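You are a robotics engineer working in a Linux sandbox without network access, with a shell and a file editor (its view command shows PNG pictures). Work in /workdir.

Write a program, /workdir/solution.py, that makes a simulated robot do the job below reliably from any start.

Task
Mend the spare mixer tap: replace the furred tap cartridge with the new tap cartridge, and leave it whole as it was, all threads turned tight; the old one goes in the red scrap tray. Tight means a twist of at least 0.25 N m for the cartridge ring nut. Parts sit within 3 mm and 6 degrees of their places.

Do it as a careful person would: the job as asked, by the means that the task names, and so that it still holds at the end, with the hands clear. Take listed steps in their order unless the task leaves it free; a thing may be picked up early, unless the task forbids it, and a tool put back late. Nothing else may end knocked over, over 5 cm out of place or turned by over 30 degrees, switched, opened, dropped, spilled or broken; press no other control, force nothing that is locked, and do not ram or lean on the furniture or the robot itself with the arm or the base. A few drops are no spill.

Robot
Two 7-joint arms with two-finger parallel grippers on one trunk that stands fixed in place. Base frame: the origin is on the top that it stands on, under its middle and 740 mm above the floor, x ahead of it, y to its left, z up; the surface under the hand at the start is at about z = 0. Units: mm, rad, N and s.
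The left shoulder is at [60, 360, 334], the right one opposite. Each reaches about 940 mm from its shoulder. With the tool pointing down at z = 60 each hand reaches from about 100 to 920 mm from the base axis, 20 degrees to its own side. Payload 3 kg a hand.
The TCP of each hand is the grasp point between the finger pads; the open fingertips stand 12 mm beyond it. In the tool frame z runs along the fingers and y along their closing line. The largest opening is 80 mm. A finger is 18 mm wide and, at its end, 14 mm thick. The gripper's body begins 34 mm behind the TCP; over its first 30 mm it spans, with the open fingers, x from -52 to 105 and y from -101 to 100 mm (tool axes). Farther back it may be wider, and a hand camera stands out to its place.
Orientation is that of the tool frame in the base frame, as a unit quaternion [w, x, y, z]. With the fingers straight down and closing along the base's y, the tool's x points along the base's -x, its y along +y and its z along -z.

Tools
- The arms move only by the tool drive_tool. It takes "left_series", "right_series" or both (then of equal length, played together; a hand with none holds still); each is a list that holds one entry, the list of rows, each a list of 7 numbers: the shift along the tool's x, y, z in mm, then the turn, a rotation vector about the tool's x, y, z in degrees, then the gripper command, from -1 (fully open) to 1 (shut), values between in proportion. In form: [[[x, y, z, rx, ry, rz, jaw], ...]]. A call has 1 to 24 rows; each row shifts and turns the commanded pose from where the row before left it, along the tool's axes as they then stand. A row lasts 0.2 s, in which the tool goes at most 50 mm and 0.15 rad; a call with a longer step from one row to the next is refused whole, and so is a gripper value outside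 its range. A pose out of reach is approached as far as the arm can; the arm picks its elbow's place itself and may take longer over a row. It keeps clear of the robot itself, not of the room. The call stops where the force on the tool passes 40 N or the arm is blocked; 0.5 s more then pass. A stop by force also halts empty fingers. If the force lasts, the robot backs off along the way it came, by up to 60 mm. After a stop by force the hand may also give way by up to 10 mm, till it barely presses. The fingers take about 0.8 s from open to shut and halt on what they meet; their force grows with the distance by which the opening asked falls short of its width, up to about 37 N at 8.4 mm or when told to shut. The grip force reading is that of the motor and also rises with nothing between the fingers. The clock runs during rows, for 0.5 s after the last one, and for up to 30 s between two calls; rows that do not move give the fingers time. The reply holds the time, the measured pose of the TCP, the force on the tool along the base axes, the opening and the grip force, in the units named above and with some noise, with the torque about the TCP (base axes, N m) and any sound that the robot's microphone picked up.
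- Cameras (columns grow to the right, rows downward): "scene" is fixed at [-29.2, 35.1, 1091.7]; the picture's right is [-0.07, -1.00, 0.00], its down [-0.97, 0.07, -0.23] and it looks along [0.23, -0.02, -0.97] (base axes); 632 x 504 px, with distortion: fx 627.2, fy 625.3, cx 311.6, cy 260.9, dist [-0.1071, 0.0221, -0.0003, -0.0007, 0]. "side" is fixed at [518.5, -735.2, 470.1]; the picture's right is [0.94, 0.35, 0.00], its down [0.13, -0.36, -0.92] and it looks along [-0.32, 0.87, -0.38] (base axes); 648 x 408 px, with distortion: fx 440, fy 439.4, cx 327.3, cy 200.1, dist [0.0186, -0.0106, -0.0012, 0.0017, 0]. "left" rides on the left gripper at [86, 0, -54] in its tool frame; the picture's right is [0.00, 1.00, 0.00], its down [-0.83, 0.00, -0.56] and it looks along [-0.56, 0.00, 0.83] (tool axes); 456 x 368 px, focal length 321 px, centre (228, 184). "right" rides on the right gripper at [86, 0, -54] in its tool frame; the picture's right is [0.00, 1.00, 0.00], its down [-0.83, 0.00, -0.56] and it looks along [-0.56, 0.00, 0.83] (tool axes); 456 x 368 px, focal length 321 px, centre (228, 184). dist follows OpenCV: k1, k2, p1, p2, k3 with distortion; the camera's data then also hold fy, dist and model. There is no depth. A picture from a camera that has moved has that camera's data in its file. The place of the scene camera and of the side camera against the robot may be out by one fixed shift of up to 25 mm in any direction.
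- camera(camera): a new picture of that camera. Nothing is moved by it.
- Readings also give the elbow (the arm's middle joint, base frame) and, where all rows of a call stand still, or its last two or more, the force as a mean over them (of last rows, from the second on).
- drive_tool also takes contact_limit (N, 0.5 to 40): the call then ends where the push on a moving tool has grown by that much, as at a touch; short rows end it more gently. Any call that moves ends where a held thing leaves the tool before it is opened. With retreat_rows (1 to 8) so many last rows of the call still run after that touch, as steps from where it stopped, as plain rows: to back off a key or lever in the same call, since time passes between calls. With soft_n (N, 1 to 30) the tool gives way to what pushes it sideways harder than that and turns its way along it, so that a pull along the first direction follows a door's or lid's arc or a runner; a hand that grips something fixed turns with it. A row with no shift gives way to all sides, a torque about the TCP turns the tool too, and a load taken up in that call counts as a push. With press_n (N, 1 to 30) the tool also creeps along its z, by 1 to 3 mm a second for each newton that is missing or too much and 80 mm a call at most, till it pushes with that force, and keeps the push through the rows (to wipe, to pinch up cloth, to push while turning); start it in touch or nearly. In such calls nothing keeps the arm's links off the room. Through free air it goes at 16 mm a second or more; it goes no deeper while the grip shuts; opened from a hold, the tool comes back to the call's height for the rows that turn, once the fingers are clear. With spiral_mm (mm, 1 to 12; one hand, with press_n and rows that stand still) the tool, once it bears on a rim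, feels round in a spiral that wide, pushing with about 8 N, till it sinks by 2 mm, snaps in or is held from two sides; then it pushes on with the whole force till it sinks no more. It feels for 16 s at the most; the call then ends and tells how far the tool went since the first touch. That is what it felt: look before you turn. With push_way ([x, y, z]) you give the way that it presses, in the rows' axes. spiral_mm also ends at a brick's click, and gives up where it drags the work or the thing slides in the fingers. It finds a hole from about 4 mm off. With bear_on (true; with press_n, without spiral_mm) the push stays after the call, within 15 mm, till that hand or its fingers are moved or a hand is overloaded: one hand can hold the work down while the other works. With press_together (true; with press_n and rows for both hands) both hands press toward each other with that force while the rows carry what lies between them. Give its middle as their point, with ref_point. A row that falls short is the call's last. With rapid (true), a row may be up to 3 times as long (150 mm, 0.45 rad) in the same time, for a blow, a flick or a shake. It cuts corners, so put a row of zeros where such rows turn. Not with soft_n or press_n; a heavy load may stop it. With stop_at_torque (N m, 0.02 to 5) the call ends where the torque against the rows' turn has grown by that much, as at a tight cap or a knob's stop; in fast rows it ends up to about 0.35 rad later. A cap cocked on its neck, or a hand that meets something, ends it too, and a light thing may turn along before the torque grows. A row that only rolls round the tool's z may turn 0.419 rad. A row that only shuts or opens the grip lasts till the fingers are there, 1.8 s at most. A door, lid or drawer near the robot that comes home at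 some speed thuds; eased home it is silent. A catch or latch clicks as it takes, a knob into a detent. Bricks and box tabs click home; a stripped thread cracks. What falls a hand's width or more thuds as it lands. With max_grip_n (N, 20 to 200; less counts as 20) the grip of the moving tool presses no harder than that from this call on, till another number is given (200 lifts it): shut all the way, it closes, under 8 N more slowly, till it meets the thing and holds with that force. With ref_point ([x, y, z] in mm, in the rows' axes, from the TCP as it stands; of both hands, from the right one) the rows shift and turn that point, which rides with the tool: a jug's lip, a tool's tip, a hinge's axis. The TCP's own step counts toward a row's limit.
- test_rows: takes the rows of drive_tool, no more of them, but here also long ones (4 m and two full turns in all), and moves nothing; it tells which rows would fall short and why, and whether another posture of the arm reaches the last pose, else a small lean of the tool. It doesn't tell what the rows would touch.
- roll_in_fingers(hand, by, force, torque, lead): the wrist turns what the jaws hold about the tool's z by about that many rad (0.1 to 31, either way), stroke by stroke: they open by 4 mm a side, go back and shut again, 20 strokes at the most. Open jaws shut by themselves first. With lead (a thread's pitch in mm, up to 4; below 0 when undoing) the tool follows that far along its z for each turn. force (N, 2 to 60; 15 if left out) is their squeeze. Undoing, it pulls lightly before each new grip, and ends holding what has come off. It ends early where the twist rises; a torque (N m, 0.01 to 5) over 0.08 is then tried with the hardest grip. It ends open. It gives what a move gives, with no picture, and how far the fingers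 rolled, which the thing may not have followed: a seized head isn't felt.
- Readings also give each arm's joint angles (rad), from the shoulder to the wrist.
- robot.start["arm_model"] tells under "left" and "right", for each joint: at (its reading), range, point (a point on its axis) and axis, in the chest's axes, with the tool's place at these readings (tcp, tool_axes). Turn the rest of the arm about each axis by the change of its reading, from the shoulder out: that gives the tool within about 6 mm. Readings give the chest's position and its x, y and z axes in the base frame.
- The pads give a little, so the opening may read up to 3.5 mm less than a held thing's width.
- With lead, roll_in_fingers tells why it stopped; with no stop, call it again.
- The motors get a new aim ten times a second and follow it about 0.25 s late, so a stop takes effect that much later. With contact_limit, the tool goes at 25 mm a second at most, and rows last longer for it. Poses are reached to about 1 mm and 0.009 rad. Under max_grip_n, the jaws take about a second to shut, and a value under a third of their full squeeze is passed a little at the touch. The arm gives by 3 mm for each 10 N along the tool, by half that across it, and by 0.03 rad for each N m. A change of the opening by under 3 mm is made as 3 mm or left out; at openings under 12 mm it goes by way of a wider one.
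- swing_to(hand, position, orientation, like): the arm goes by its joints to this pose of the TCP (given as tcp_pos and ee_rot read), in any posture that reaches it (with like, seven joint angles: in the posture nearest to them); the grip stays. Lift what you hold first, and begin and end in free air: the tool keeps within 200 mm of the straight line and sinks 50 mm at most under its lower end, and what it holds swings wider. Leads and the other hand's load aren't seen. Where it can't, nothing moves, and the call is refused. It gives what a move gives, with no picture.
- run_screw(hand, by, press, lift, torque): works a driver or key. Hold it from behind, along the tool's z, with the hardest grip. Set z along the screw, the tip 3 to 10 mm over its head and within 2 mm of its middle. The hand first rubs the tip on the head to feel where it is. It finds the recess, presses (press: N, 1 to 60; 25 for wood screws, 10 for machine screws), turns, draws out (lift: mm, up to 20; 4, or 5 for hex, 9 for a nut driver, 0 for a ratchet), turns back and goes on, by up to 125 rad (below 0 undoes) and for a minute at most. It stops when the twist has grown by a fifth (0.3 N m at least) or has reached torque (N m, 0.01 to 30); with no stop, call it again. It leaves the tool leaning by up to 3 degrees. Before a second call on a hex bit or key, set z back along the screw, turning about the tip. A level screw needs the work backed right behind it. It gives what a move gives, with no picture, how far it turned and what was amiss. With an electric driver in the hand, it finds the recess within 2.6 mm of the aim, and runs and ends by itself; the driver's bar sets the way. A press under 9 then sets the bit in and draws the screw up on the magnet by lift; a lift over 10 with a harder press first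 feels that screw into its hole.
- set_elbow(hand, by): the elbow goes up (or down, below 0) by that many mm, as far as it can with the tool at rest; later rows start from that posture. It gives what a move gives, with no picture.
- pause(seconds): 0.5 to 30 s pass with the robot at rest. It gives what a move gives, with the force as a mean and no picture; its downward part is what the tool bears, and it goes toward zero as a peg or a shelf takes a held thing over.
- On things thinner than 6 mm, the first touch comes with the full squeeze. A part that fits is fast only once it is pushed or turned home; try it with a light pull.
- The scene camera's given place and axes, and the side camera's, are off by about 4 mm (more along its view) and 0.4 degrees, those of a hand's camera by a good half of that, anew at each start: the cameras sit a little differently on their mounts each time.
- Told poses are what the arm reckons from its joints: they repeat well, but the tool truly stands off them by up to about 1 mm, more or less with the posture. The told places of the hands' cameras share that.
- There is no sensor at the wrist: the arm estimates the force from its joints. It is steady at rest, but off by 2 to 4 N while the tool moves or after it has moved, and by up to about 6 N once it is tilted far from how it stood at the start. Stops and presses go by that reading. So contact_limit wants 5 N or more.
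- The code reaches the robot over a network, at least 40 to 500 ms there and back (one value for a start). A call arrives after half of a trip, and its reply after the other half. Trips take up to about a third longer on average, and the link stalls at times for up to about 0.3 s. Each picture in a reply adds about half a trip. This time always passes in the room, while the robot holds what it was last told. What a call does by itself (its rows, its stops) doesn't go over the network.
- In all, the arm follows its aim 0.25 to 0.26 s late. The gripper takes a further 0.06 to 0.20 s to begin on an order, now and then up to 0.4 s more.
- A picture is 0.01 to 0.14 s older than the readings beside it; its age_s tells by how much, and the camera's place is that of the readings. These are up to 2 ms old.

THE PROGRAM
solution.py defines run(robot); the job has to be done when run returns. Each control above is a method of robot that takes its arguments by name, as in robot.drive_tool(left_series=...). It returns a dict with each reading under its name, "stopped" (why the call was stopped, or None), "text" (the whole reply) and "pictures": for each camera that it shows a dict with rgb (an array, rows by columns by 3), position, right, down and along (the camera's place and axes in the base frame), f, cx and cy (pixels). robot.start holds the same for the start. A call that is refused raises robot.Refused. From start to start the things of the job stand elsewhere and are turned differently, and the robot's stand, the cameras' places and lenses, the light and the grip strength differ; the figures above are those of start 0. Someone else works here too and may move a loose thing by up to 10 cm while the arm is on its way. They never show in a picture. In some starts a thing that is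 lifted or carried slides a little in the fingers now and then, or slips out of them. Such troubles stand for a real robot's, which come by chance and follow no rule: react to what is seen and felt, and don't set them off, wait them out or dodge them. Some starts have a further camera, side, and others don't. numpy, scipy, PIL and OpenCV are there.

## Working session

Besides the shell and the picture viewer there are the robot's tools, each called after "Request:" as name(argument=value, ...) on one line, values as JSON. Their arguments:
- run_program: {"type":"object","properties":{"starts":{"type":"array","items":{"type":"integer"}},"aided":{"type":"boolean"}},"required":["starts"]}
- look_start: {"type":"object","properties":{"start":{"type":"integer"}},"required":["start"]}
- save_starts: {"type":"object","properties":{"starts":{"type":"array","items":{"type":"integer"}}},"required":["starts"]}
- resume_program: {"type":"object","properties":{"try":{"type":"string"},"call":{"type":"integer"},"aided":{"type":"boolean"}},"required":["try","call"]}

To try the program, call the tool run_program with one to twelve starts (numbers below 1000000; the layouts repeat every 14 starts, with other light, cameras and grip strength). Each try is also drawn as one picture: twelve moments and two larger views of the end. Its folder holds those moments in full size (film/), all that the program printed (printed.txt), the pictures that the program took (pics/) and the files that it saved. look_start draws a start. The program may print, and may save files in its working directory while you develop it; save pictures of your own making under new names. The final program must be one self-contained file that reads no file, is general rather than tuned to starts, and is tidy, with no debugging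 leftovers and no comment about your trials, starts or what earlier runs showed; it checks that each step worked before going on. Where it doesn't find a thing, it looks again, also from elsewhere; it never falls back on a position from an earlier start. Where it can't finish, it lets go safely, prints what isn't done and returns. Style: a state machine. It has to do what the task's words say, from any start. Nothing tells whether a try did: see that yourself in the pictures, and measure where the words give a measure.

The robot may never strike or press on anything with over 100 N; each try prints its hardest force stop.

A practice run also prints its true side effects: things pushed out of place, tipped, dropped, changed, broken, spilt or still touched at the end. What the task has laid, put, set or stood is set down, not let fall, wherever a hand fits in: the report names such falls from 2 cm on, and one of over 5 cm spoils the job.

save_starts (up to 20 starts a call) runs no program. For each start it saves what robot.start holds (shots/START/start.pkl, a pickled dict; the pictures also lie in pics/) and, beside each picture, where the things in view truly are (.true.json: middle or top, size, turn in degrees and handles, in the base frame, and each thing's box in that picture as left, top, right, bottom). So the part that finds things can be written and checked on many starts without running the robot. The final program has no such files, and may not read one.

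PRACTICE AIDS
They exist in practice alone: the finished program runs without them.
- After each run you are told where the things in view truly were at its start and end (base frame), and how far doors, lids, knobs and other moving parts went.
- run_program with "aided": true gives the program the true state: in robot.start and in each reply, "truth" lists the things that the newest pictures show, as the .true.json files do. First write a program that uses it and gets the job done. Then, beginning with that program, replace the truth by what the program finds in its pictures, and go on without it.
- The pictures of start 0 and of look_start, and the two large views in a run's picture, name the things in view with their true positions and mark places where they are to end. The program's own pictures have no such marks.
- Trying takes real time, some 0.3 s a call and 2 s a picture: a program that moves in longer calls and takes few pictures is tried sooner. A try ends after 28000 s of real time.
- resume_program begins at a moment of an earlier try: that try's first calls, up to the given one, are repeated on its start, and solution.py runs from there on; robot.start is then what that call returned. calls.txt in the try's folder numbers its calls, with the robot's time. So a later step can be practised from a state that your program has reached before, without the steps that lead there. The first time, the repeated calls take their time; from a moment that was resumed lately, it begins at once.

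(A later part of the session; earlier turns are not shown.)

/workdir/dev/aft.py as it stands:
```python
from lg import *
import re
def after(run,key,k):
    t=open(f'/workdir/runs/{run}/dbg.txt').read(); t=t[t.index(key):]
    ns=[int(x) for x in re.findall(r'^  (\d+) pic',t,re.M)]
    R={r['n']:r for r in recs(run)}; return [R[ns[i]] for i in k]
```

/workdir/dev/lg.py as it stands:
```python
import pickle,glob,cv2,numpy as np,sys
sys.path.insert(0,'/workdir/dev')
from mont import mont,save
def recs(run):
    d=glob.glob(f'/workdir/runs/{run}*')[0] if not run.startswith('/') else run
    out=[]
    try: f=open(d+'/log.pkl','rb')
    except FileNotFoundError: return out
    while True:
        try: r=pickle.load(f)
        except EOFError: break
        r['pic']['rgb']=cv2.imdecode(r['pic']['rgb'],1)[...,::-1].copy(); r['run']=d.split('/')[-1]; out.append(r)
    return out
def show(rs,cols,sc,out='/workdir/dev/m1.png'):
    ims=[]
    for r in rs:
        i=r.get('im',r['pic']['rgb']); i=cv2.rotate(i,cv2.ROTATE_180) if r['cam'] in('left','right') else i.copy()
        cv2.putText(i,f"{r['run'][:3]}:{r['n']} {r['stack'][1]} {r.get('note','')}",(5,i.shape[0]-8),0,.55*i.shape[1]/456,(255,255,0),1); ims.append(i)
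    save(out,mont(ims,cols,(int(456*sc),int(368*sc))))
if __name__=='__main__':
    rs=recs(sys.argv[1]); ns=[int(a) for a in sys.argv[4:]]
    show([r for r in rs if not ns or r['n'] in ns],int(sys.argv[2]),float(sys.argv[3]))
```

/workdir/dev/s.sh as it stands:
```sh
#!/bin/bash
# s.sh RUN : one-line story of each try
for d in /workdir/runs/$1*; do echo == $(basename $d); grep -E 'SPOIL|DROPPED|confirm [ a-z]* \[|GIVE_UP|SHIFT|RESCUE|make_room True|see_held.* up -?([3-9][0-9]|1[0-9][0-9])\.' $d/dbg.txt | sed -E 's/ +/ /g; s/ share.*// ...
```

Request:
run_program(starts=[58,60,62,63,67,64], aided=true)

```text
start 58: the program ran to its end; ended at 550 s after 299 calls; force stops 0; side effects: none; picture: runs/050_start58/film.png
truly, at the start (base frame, mm): new tap cartridge middle [336.0, 303.0, 34.0], turned -82.0 degrees; cartridge ring nut middle [210.0, 290.0, 96.0], turned 180.0 degrees; mixer lever middle [210.0, 324.0, 129.0], turned 180.0 degrees; scrap dish top [205.0, -210.0, 4.0], turned -90.0 degrees; leaflet middle [547.0, 103.0, 133.0], turned -82.0 degrees; hobby tool box lid middle [634.0, 640.0, 167.0], turned to -0.0 degrees (shut 0.0, open 105.0); third socket switch middle [758.0, -255.0, 287.0], turned to -7.0 degrees (shut -7.0, open 7.0); fourth socket switch middle [758.0, -285.0, 287.0], turned to 7.0 degrees (shut -7.0, open 7.0); hobby tool box middle [635.0, 640.0, 62.0], turned -90.0 degrees
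truly, at the end (base frame, mm): new tap cartridge middle [336.0, 303.0, 34.0], turned -82.0 degrees; cartridge ring nut middle [188.0, 50.0, 13.0], turned 94.0 degrees; mixer lever middle [290.0, 149.0, 16.0], turned 106.0 degrees; furred tap cartridge middle [343.0, 12.0, 17.0], turned 131.0 degrees; scrap dish top [205.0, -210.0, 4.0], turned -90.0 degrees; fourth socket switch middle [758.0, -285.0, 287.0], turned to 7.0 degrees (shut -7.0, open 7.0); third socket switch middle [758.0, -255.0, 287.0], turned to -7.0 degrees (shut -7.0, open 7.0)
truly, parts that move: hobby tool box lid turns from 0 (shut) to 105 (open) degrees: -0 at the start, -0 to -0 on the way, -0 at the end; third socket switch turns from -7 (shut) to 7 (open) degrees: -7 at the start, -7 to -7 on the way, -7 at the end; fourth socket switch turns from -7 (shut) to 7 (open) degrees: 7 at the start, 7 to 7 on the way, 7 at the end
scrap: dropped
Looking for the old cartridge.
Looking for the old cartridge.
Looking for the old cartridge.
Looking for the old cartridge.
Giving up: the scrap tray is out of reach.
Not done: the old cartridge is not in the tray; the new cartridge is not fitted; the ring nut is not fitted; the lever is not fitted
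Looking for the old cartridge.

start 60: the program ran to its end; ended at 450 s after 228 calls; force stops 0; side effects: mixer worn was dropped, not set down; picture: runs/050_start60/film.png
truly, at the start (base frame, mm): new tap cartridge middle [216.0, 175.0, 34.0], turned -125.0 degrees; cartridge ring nut middle [210.0, 290.0, 96.0], turned 180.0 degrees; mixer lever middle [210.0, 324.0, 129.0], turned 180.0 degrees; scrap dish top [205.0, -210.0, 4.0], turned -90.0 degrees; hobby tool box lid middle [634.0, 640.0, 167.0], turned to -0.0 degrees (shut 0.0, open 105.0); leaflet middle [576.0, 159.0, 133.0], turned -79.0 degrees; third socket switch middle [758.0, -255.0, 287.0], turned to -7.0 degrees (shut -7.0, open 7.0); hobby tool box middle [635.0, 640.0, 62.0], turned -90.0 degrees; fourth socket switch middle [758.0, -285.0, 287.0], turned to 7.0 degrees (shut -7.0, open 7.0)
truly, at the end (base frame, mm): new tap cartridge middle [218.0, 170.0, 34.0], turned -125.0 degrees; cartridge ring nut middle [358.0, 254.0, 13.0], turned 54.0 degrees; mixer lever middle [255.0, 80.0, 16.0], turned 146.0 degrees; furred tap cartridge middle [55.0, 52.0, 17.0], turned -128.0 degrees; scrap dish top [205.0, -210.0, 4.0], turned -90.0 degrees; fourth socket switch middle [758.0, -285.0, 287.0], turned to 7.0 degrees (shut -7.0, open 7.0); third socket switch middle [758.0, -255.0, 287.0], turned to -7.0 degrees (shut -7.0, open 7.0)
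truly, parts that move: hobby tool box lid turns from 0 (shut) to 105 (open) degrees: -0 at the start, -0 to -0 on the way, -0 at the end; third socket switch turns from -7 (shut) to 7 (open) degrees: -7 at the start, -7 to -7 on the way, -7 at the end; fourth socket switch turns from -7 (shut) to 7 (open) degrees: 7 at the start, 7 to 7 on the way, 7 at the end
scrap: dropped
Looking for the old cartridge.
Giving up: neither hand can get at the old cartridge.
Not done: the old cartridge is not in the tray; the new cartridge is not fitted; the ring nut is not fitted; the lever is not fitted

start 62: the program ran to its end; ended at 993 s after 556 calls; force stops 0; side effects: none; picture: runs/050_start62/film.png
truly, at the start (base frame, mm): new tap cartridge middle [193.0, -54.0, 34.0], turned -52.0 degrees; cartridge ring nut middle [260.0, 140.0, 96.0], turned -180.0 degrees; mixer lever middle [260.0, 174.0, 129.0], turned -180.0 degrees; scrap dish top [255.0, -360.0, 4.0], turned -90.0 degrees; third socket switch middle [809.0, -405.0, 287.0], turned to -7.0 degrees (shut -7.0, open 7.0); hobby tool box lid middle [684.0, 490.0, 167.0], turned to -0.0 degrees (shut 0.0, open 105.0); leaflet middle [564.0, 37.0, 133.0], turned -98.0 degrees; hobby tool box middle [685.0, 490.0, 62.0], turned -90.0 degrees
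truly, at the end (base frame, mm): new tap cartridge middle [260.0, 140.0, 95.0], turned 142.0 degrees; cartridge ring nut middle [260.0, 140.0, 96.0], turned 104.0 degrees; mixer lever middle [260.0, 174.0, 129.0], turned -180.0 degrees; furred tap cartridge middle [232.0, -361.0, 26.0], turned 94.0 degrees; scrap dish top [255.0, -360.0, 4.0], turned -90.0 degrees
truly, parts that move: third socket switch turns from -7 (shut) to 7 (open) degrees: -7 at the start, -7 to -7 on the way, -7 at the end; hobby tool box lid turns from 0 (shut) to 105 (open) degrees: -0 at the start, -0 to -0 on the way, -0 at the end; fourth socket switch turns from -7 (shut) to 7 (open) degrees: 7 at the start, 7 to 7 on the way, 7 at the end
scrap: dropped
Looking for the old cartridge.
Looking for the old cartridge.
Looking for the old cartridge.
scrap: the scrap tray is not under the hand
scrap: the scrap tray is not under the hand
mount: dropped
Looking for the new cartridge.
mount: dropped
Looking for the ring nut.
mount: dropped
Looking for the lever.
The tap has its new cartridge, and the old one is in the scrap tray.

start 63: the program ran to its end; ended at 871 s after 506 calls; force stops 0; side effects: none; picture: runs/050_start63/film.png
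truly, at the start (base frame, mm): new tap cartridge middle [103.0, 79.0, 34.0], turned 28.0 degrees; cartridge ring nut middle [260.0, 140.0, 96.0], turned -180.0 degrees; mixer lever middle [260.0, 174.0, 129.0], turned -180.0 degrees; scrap dish top [255.0, -360.0, 4.0], turned -90.0 degrees; hobby tool box lid middle [684.0, 490.0, 167.0], turned to -0.0 degrees (shut 0.0, open 105.0); third socket switch middle [809.0, -405.0, 287.0], turned to -7.0 degrees (shut -7.0, open 7.0); leaflet middle [553.0, -47.0, 133.0], turned -87.0 degrees; fourth socket switch middle [809.0, -435.0, 287.0], turned to 7.0 degrees (shut -7.0, open 7.0); hobby tool box middle [685.0, 490.0, 62.0], turned -90.0 degrees
truly, at the end (base frame, mm): new tap cartridge middle [103.0, 79.0, 34.0], turned 28.0 degrees; cartridge ring nut middle [265.0, 22.0, 13.0], turned -148.0 degrees; mixer lever middle [423.0, 44.0, 13.0], turned -161.0 degrees; furred tap cartridge middle [402.0, 291.0, 17.0], turned 153.0 degrees; scrap dish top [255.0, -360.0, 4.0], turned -90.0 degrees; hobby tool box lid middle [684.0, 490.0, 167.0], turned to -0.0 degrees (shut 0.0, open 105.0)
truly, parts that move: hobby tool box lid turns from 0 (shut) to 105 (open) degrees: -0 at the start, -0 to -0 on the way, -0 at the end; third socket switch turns from -7 (shut) to 7 (open) degrees: -7 at the start, -7 to -7 on the way, -7 at the end; fourth socket switch turns from -7 (shut) to 7 (open) degrees: 7 at the start, 7 to 7 on the way, 7 at the end
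park: the part has slipped
Looking for the lever.
park: the part has slipped
Looking for the ring nut.
scrap: dropped
Looking for the old cartridge.
Looking for the old cartridge.
scrap: the scrap tray is not under the hand
scrap: the scrap tray is not under the hand
scrap: the scrap tray is not under the hand
scrap: the scrap tray is not under the hand
scrap: the scrap tray is not under the hand
scrap: the scrap tray is not under the hand
scrap: the scrap tray is not under the hand
scrap: the scrap tray is not under the hand
scrap: the scrap tray is not under the hand
scrap: the scrap tray is not under the hand
park: the part has slipped
Looking for the old cartridge.
Giving up: the scrap tray is out of reach.
Not done: the old cartridge is not in the tray; the new cartridge is not fitted; the ring nut is not fitted; the lever is not fitted

start 67: the program ran to its end; ended at 464 s after 248 calls; force stops 0; side effects: none; picture: runs/050_start67/film.png
truly, at the start (base frame, mm): new tap cartridge middle [280.0, 215.0, 34.0], turned -126.0 degrees; cartridge ring nut middle [354.0, 339.0, 96.0], turned 135.0 degrees; mixer lever middle [377.0, 363.0, 129.0], turned 135.0 degrees; scrap dish top [158.0, 157.0, 4.0], turned -112.0 degrees; leaflet middle [417.0, 32.0, 133.0], turned -151.0 degrees
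truly, at the end (base frame, mm): new tap cartridge middle [275.0, 215.0, 34.0], turned -133.0 degrees; cartridge ring nut middle [333.0, 542.0, 13.0], turned -72.0 degrees; mixer lever middle [594.0, 356.0, 16.0], turned 102.0 degrees; furred tap cartridge middle [504.0, 535.0, 17.0], turned 110.0 degrees; scrap dish top [158.0, 157.0, 4.0], turned -112.0 degrees; leaflet middle [417.0, 32.0, 133.0], turned -151.0 degrees
truly, parts that move: hobby tool box lid turns from 0 (shut) to 105 (open) degrees: -0 at the start, -0 to -0 on the way, -0 at the end
scrap: dropped
Looking for the old cartridge.
Looking for the old cartridge.
Looking for the old cartridge.
Giving up: the scrap tray is out of reach.
Not done: the old cartridge is not in the tray; the new cartridge is not fitted; the ring nut is not fitted; the lever is not fitted
Looking for the old cartridge.

start 64: the program ran to its end; ended at 1655 s after 892 calls; force stops 0; side effects: none; picture: runs/050_start64/film.png
truly, at the start (base frame, mm): new tap cartridge middle [138.0, 120.0, 34.0], turned 155.0 degrees; cartridge ring nut middle [260.0, 240.0, 96.0], turned 180.0 degrees; mixer lever middle [260.0, 274.0, 129.0], turned 180.0 degrees; scrap dish top [255.0, -260.0, 4.0], turned -90.0 degrees; hobby tool box lid middle [684.0, 590.0, 167.0], turned to -0.0 degrees (shut 0.0, open 105.0); leaflet middle [560.0, 53.0, 133.0], turned -83.0 degrees; hobby tool box middle [685.0, 590.0, 62.0], turned -90.0 degrees
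truly, at the end (base frame, mm): new tap cartridge middle [259.0, 240.0, 95.0], turned -135.0 degrees; cartridge ring nut middle [260.0, 240.0, 97.0], turned -162.0 degrees; mixer lever middle [374.0, 154.0, 13.0], turned -7.0 degrees; furred tap cartridge middle [241.0, -284.0, 21.0], turned 117.0 degrees; scrap dish top [255.0, -262.0, 4.0], turned -90.0 degrees; fourth socket switch middle [808.0, -335.0, 287.0], turned to 7.0 degrees (shut -7.0, open 7.0); third socket switch middle [808.0, -305.0, 287.0], turned to -7.0 degrees (shut -7.0, open 7.0)
truly, parts that move: hobby tool box lid turns from 0 (shut) to 105 (open) degrees: -0 at the start, -0 to -0 on the way, -0 at the end; fourth socket switch turns from -7 (shut) to 7 (open) degrees: 7 at the start, 7 to 7 on the way, 7 at the end; third socket switch turns from -7 (shut) to 7 (open) degrees: -7 at the start, -7 to -7 on the way, -7 at the end
scrap: dropped
Looking for the old cartridge.
mount: dropped
Looking for the new cartridge.
mount: dropped
Looking for the ring nut.
Looking for the ring nut.
Looking for the ring nut.
fetch: something is in the way of the ring nut
fetch: something is in the way of the ring nut
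fetch: something is in the way of the ring nut
fetch: something is in the way of the ring nut
fetch: something is in the way of the ring nut
fetch: something is in the way of the ring nut
fetch: something is in the way of the ring nut
fetch: something is in the way of the ring nut
fetch: something is in the way of the ring nut
fetch: something is in the way of the ring nut
fetch: something is in the way of the ring nut
The ring nut does not go on; taking it anew.
Looking for the lever.
mount: dropped
Looking for the lever.
Looking for the lever.
Giving up: operands could not be broadcast together with shapes (5,) (3,) .
tate.name.lower())()
  File "solution.py", line 1959, in g
    return f(s)
  File "solution.py", line 1345, in search
    for guess in self.guesses(part, view, place) if view else ():
                 ~~~~~~~~~~~~^^^^^^^^^^^^^^^^^^^
  File "solution.py", line 1935, in g
    n=s.robot.n; r=f(s,*a,**k)
                   ~^^^^^^^^^^
  File "solution.py", line 1605, in guesses
    fits = [search(part.solids, part.rests(spot, self.surface(spot)), plain, 20, FLAT) for spot in spots]
            ~~~~~~^^^^^^^^^^^^^^^^^^^^^^^^^^^^^^^^^^^^^^^^^^^^^^^^^^^^^^^^^^^^^^^^^^^^
  File "solution.py", line 484, in search
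    for lie in lies:
               ^^^^
  File "solution.py", line 531, in rests
    yield Lie(point(place - lie.at(self.middle), z - self.lowest(lie)), lie.axes)
                    ~~~~~~^~~~~~~~~~~~~~~~~~~~~
ValueError: operands could not be broadcast together with shapes (5,) (3,) 

Not done: the lever is not fitted
```

```bash
cd /workdir; dev/s.sh 050
```

```text
== 050_start58
 DROPPED old; 202 old  t90;202 t356 SHIFT old right;210 t377 RESCUE old right; 226 old  t90;226 t406 SHIFT old right;233 t425 RESCUE old right; 249 old  t90; 259 up 88.4; 262 up 88.3; 276 old  t90; 287 up 88.7;288 t527 GIVE_UP old right; 291 up 89.1;

== 050_start60
 DROPPED old; 225 old  t90;225 t436 SHIFT old right;225 t436 GIVE_UP old right;

== 050_start62
 DROPPED old; 161 old  t90;161 t304 SHIFT old right;169 t324 RESCUE old right; 189 old  t91; 205 old  t90; 222 up -89.8; 254 up -89.8; 282 up -89.8; 287 up -89.8; DROPPED new; 319 new  t90; 329 up -77.9; 337 up -78.0; DROPPED nut; 410 nut  t0; DROPPED lever; 522 lever  t0;

== 050_start63
 105 lever  t176; 202 nut  t0; DROPPED old; 228 old  t90;228 t401 SHIFT old right;235 t425 RESCUE old right; 253 old  t90; 263 up 95.8; 286 up 97.7; 306 up 97.9; 326 up 99.6; 346 up 99.8; 363 up 97.9; 377 up 96.3; 393 up 87.7; 412 up 88.0; 432 up 88.7; 453 up 93.6; 456 make_room True ; 477 old  t90; 489 up 93.0;495 t838 GIVE_UP old right;

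== 050_start64
 DROPPED old; 167 old  t90; 178 up -89.5; 188 up -89.4; DROPPED new; 222 new  t90; 233 up -90.3; 237 up -90.3; DROPPED nut; 417 nut  t90; 514 nut  t90; 528 nut  t0; 684 make_room True ; 836 lever  t0; DROPPED lever; 866 lever  t177;866 t1591 SHIFT lever right;874 t1618 RESCUE lever right;887 t1637 GIVE_UP lever right;

== 050_start67
 DROPPED old; 169 old  t90;169 t293 SHIFT old left;176 t310 RESCUE old left; 196 old  t90; 210 up 89.8; 215 up 87.1; 228 old  t90; 238 up 96.2;238 t431 GIVE_UP old left; 241 up 97.0;
```

```bash
cd /workdir; sed -n '/DROPPED ring/,$p' runs/050_start64/dbg.txt | grep -v -E '^  [0-9]+ (set_e|swing|test)' | grep -E 'confirm|see_again|PRINT|force|^[0-9]' | cut -c1-150 | awk 'NR<=3 || (NR>14 && NR<52)'; echo; sed -n '/^263 /,/^286 /p' runs/050_start63/dbg.txt | cut -c1-100
```

```text
   PRINT mount: dropped
288 t548 RECOVER ring nut right
   PRINT Looking for the ring nut.
  376 pic right ['look_at', 'confirm'] new ta [260, 240, 95] -130 0 | cartri [350, 98, 13] 75 0 | mixer  [332, 65, 16] 86 0 | furred [241, -284, 21] 1
    376 confirm   share 0.09
  391 pic right ['look_at', 'confirm'] new ta [260, 240, 95] -130 0 | cartri [350, 98, 13] 75 0 | mixer  [332, 65, 16] 86 0 | furred [241, -284, 21] 1
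    391 confirm   share 0.07
  408 pic right ['look_at', 'confirm'] new ta [260, 240, 95] -130 0 | cartri [350, 98, 13] 75 0 | mixer  [332, 65, 16] 86 0 | furred [241, -284, 21] 1
    408 confirm   share 0.14
  417 pic right ['look_at', 'confirm'] new ta [260, 240, 95] -130 0 | cartri [350, 98, 13] 75 0 | mixer  [332, 65, 16] 86 0 | furred [241, -284, 21] 1
    417 confirm  ring nut [347.6 101.5  24.8] h3 t90 share 0.25
417 t736 FETCH ring nut right
  422 pic right ['see_again', 'g'] new ta [260, 240, 95] -130 0 | cartri [350, 98, 13] 75 0 | mixer  [332, 65, 16] 86 0 | furred [241, -284, 21] 117 9
    422 see_again False ring nut [347.6 101.5  24.8] h3 t90 share 0.05
   PRINT Looking for the ring nut.
423 t750 SEARCH ring nut right
  442 pic right ['look_at', 'confirm'] new ta [260, 240, 95] -130 0 | cartri [350, 98, 13] 75 0 | mixer  [332, 65, 16] 86 0 | furred [241, -284, 21] 1
    442 confirm   share 0.07
  447 pic right ['look_at', 'confirm'] new ta [260, 240, 95] -130 0 | cartri [350, 98, 13] 75 0 | mixer  [332, 65, 16] 86 0 | furred [241, -284, 21] 1
    447 confirm   share -0.00
  460 pic right ['look_at', 'confirm'] new ta [260, 240, 95] -130 0 | cartri [350, 98, 13] 75 0 | mixer  [332, 65, 16] 86 0 | furred [241, -284, 21] 1
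    460 confirm   share -0.04
  501 pic right ['look_at', 'confirm'] new ta [260, 240, 95] -130 0 | cartri [350, 98, 13] 75 0 | mixer  [332, 65, 16] 86 0 | furred [241, -284, 21] 1
    501 confirm   share 0.48
  506 pic right ['look_at', 'confirm'] new ta [260, 240, 95] -130 0 | cartri [350, 98, 13] 75 0 | mixer  [332, 65, 16] 86 0 | furred [241, -284, 21] 1
    506 confirm   share -0.14
  514 pic right ['look_at', 'confirm'] new ta [260, 240, 95] -130 0 | cartri [350, 98, 13] 75 0 | mixer  [332, 65, 16] 86 0 | furred [241, -284, 21] 1
    514 confirm  ring nut [347.6 101.4  24.8] h3 t90 share 0.26
514 t938 FETCH ring nut right
  518 pic right ['see_again', 'g'] new ta [260, 240, 95] -130 0 | cartri [350, 98, 13] 75 0 | mixer  [332, 65, 16] 86 0 | furred [241, -284, 21] 117 9
    518 see_again False ring nut [347.6 101.4  24.8] h3 t90 share 0.05
   PRINT Looking for the ring nut.
519 t954 SEARCH ring nut right
  528 pic right ['look_at', 'confirm'] new ta [260, 240, 95] -130 0 | cartri [350, 98, 13] 75 0 | mixer  [332, 65, 16] 86 0 | furred [241, -284, 21] 1
    528 confirm  ring nut [350.6  97.2   0. ] h-3 t0 share 0.21
528 t966 FETCH ring nut right
  533 pic right ['see_again', 'g'] new ta [260, 240, 95] -130 0 | cartri [350, 98, 13] 75 0 | mixer  [332, 65, 16] 86 0 | furred [241, -284, 21] 117 9
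    533 see_again True ring nut [350.9  97.    0. ] h-4 t0 share 0.36
  536 pic right ['see_again', 'g'] new ta [260, 240, 95] -130 0 | cartri [350, 98, 13] 75 0 | mixer  [333, 65, 15] 86 2 | furred [241, -284, 21] 117 9
    536 see_again True ring nut [350.7  96.8   0. ] h-5 t0 share 0.35

263 t480 SCRAP old cartridge right
  265 drive r t485 [389.5 312.2 347.3] 9.6 -0.3 F[-0.2  0.2 -1.2] Mz-0.12 o33.0 g43 q3 -0.3  
  266 drive r t491 [ 398.3 -252.4  346.3] -40.5 -25.7 F[ 2.2  0.8 -1.3] Mz0.05 o33.0 g43 q3 -0.6  
  267 drive r t493 [ 263.3 -360.5  346.4] -59.7 -35.2 F[ 1.   0.5 -0.3] Mz-0.08 o33.0 g43 q3 -0.6  
  268 drive r t498 [ 263.  -360.5   77.2] -60.1 -35.2 F[ 1.   1.  -2.3] Mz-0.08 o33.0 g43 q3 1.6  
  269 set_e r t500 [ 263.2 -360.1   77. ] -60.1 -35.2 F[ 1.2  1.2 -2.1] Mz-0.02 o33.0 g43 q3 1.2  
  270 drive r t501 [ 260.7 -360.5   77.8] -60.2 -35.2 F[ 1.5  0.6 -1.8] Mz-0.1 o33.0 g43 q3 1.2  
  271 pic right ['scrap', 'g'] new ta [103, 79, 34] 28 0 | cartri [265, 22, 13] -148 0 | mixer  [423
  273 drive r t505 [ 255.8 -337.    77.8] 66.7 -35.2 F[ 0.3 -0.1 -1.6] Mz-0.11 o33.0 g42 q3 1.7  
  274 set_e r t506 [ 255.8 -337.    77.8] 66.6 -35.1 F[ 0.6  0.  -1.7] Mz-0.15 o33.0 g43 q3 1.7  ['r
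  275 pic right ['scrap', 'g'] new ta [103, 79, 34] 28 0 | cartri [265, 22, 13] -148 0 | mixer  [423
  276 set_e r t507 [ 255.8 -337.    77.8] 66.6 -35.1 F[ 0.5  0.2 -1.8] Mz-0.14 o33.0 g44 q3 1.7  ['r
  278 drive r t511 [ 256.7 -375.1   77.4] -64.0 -35.3 F[ 0.5  1.7 -0.7] Mz0.0 o33.0 g44 q3 1.6  
  279 set_e r t513 [ 256.6 -375.3   77.5] -63.8 -35.2 F[ 1.4 -0.2 -1. ] Mz-0.11 o33.0 g43 q3 1.1  
  280 pic right ['scrap', 'g'] new ta [103, 79, 34] 28 0 | cartri [265, 22, 13] -148 0 | mixer  [423
  282 drive r t518 [ 259.3 -337.4   77.6] 66.7 -35.1 F[ 0.4  0.8 -1.6] Mz0.05 o33.0 g43 q3 1.8  
  283 set_e r t520 [ 259.4 -337.4   77.6] 66.4 -35.1 F[ 0.7  1.2 -1.4] Mz0.03 o33.0 g43 q3 1.7  ['ri
  284 pic right ['scrap', 'g'] new ta [103, 79, 34] 28 0 | cartri [265, 22, 13] -148 0 | mixer  [423
   PRINT scrap: the scrap tray is not under the hand
284 t520 RECOVER old cartridge right
  285 drive r t521 [ 259.4 -337.4   77.6] 66.4 -35.1 F[ 0.6  1.1 -1.4] Mz0.04 o33.0 g43 q3 1.7  
  286 pic right ['lift', 'recover'] new ta [103, 79, 34] 28 0 | cartri [265, 22, 13] -148 0 | mixer 
    286 see_held  [17.3 -0.2 -0.3] up 97.7 share 0.40
286 t521 SCRAP old cartridge right
```

```bash
cd /workdir/dev; python3 - <<'E'
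from aft import *
R={r['n']:r for r in recs('050_start63')}; ns=[n for n in R if 263<n<290]
a=after('050_start64','DROPPED ring',[0,1,2]); R2={r['n']:r for r in recs('050_start64')}; m=[n for n in R2 if 528<=n<545]
show([R[n] for n in ns[:4]]+a[:2]+[R2[417],R2[514]]+[R2[n] for n in m[:3]]+after('050_start60','DROPPED old',[-1]),4,.7)
E
```

```text
(no output)
```

View /workdir/dev/m1.png

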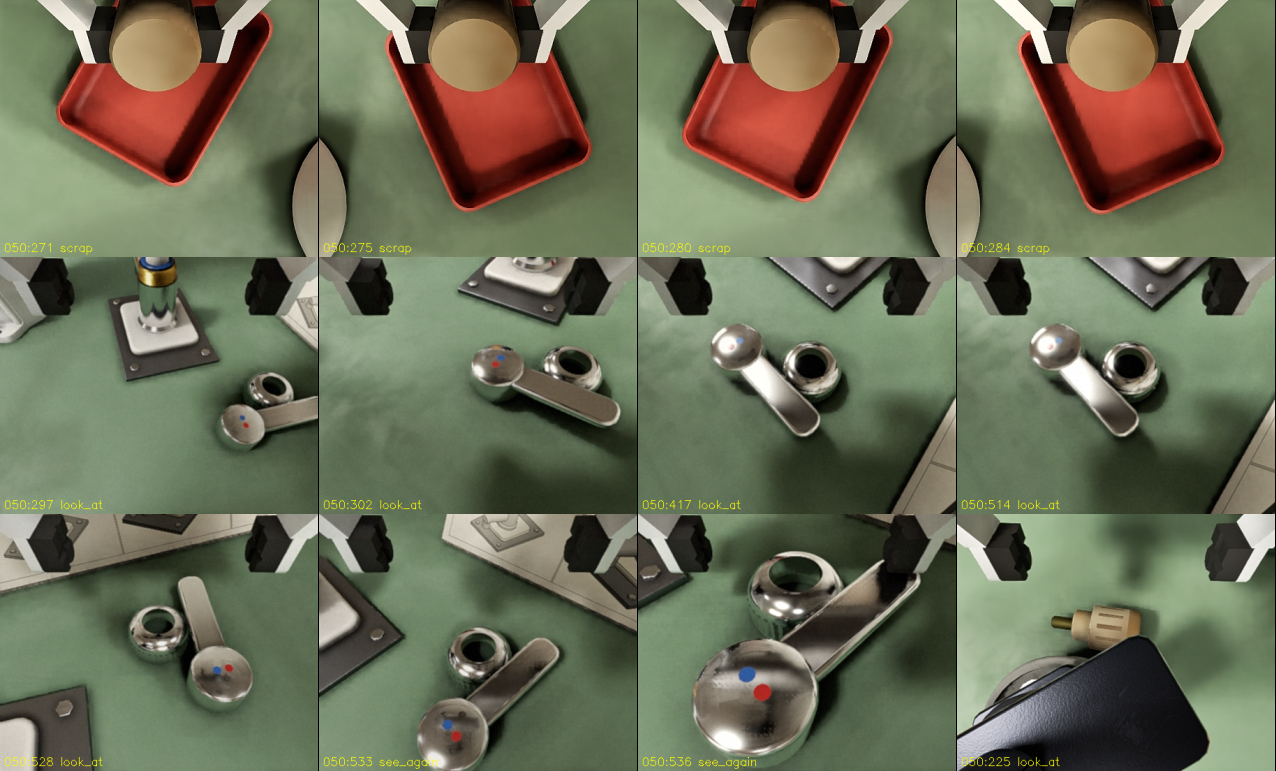

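```bash
cd /workdir/dev; wc -l src/*.py; cat src/a_head.py
```

```text
   95 src/a_head.py
  118 src/b_view.py
   88 src/c_survey.py
  260 src/d_parts.py
  468 src/e_motion.py
  856 src/f_job.py
 1885 total
"""Mend the spare mixer tap: change its cartridge and put the old one in the scrap tray.

The job is a state machine (class Job, at the end). Lengths are in mm and angles in degrees. A
hand's pose is the array [x, y, z, yaw, pitch]: yaw is the way its camera faces, and pitch swings
the fingertips from straight down toward that way, so the closing line always stays level.
"""
import re
from contextlib import suppress
from copy import copy
from enum import Enum, auto
from functools import cached_property
from itertools import count, product
from typing import NamedTuple

import cv2
import numpy as np
from scipy import ndimage, optimize
from scipy.spatial.transform import Rotation

UP = np.array([0.0, 0.0, 1.0])


class Trouble(Exception):
    """A step did not work out; the state machine may try it again."""


class OutOfReach(Trouble):
    """The arm has halted at its own limits, without touching anything."""


class Stuck(Exception):
    """The job cannot be finished."""


# ---------------------------------------------------------------------------------- geometry

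def wrap(angle):
    return (angle + 180.0) % 360.0 - 180.0


def unit(vector):
    return vector / np.linalg.norm(vector, axis=-1, keepdims=True)


def level(angle):
    """The level unit vector that points at this angle from the base's x axis."""
    angle = np.radians(angle)
    return np.stack([np.cos(angle), np.sin(angle), 0.0 * angle], axis=-1)


def bearing(vector):
    return np.degrees(np.arctan2(vector[..., 1], vector[..., 0]))


def point(place, z):
    return np.array([place[0], place[1], z], float)


def pose_at(place, z, yaw, pitch=0.0):
    return np.array([place[0], place[1], z, yaw, pitch], float)


def tool_axes(pose):
    """The tool's x, y and z axes, as columns, for one pose or an array of them."""
    ahead, pitch = level(pose[..., 3]), np.radians(pose[..., 4:5])
    x = -np.cos(pitch) * ahead - np.sin(pitch) * UP
    z = np.sin(pitch) * ahead - np.cos(pitch) * UP
    return np.stack([x, np.cross(z, x), z], axis=-1)


def pose_of(place, axes):
    """The pose of a tool with these axes, leaving out any slant of its closing line."""
    yaw = bearing(axes[:, 1]) - 90
    return np.r_[place, yaw, np.degrees(np.arctan2(axes[:, 2] @ level(yaw), -axes[2, 2]))]


def apart(a, b):
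    """The level distance between places."""
    return np.linalg.norm(a[..., :2] - b[..., :2], axis=-1)


def raised(pose, height):
    return pose + [0, 0, height, 0, 0]


def backed_off(pose, distance):
    """The pose moved back along its own fingers."""
    return pose - distance * tool_axes(pose)[..., 2] @ np.eye(3, 5)


def distance_to_segment(points, a, b):
    along = np.clip((points - a) @ (b - a) / max((b - a) @ (b - a), 1e-9), 0, 1)
    return np.linalg.norm(points - a - along[..., None] * (b - a), axis=-1)
```

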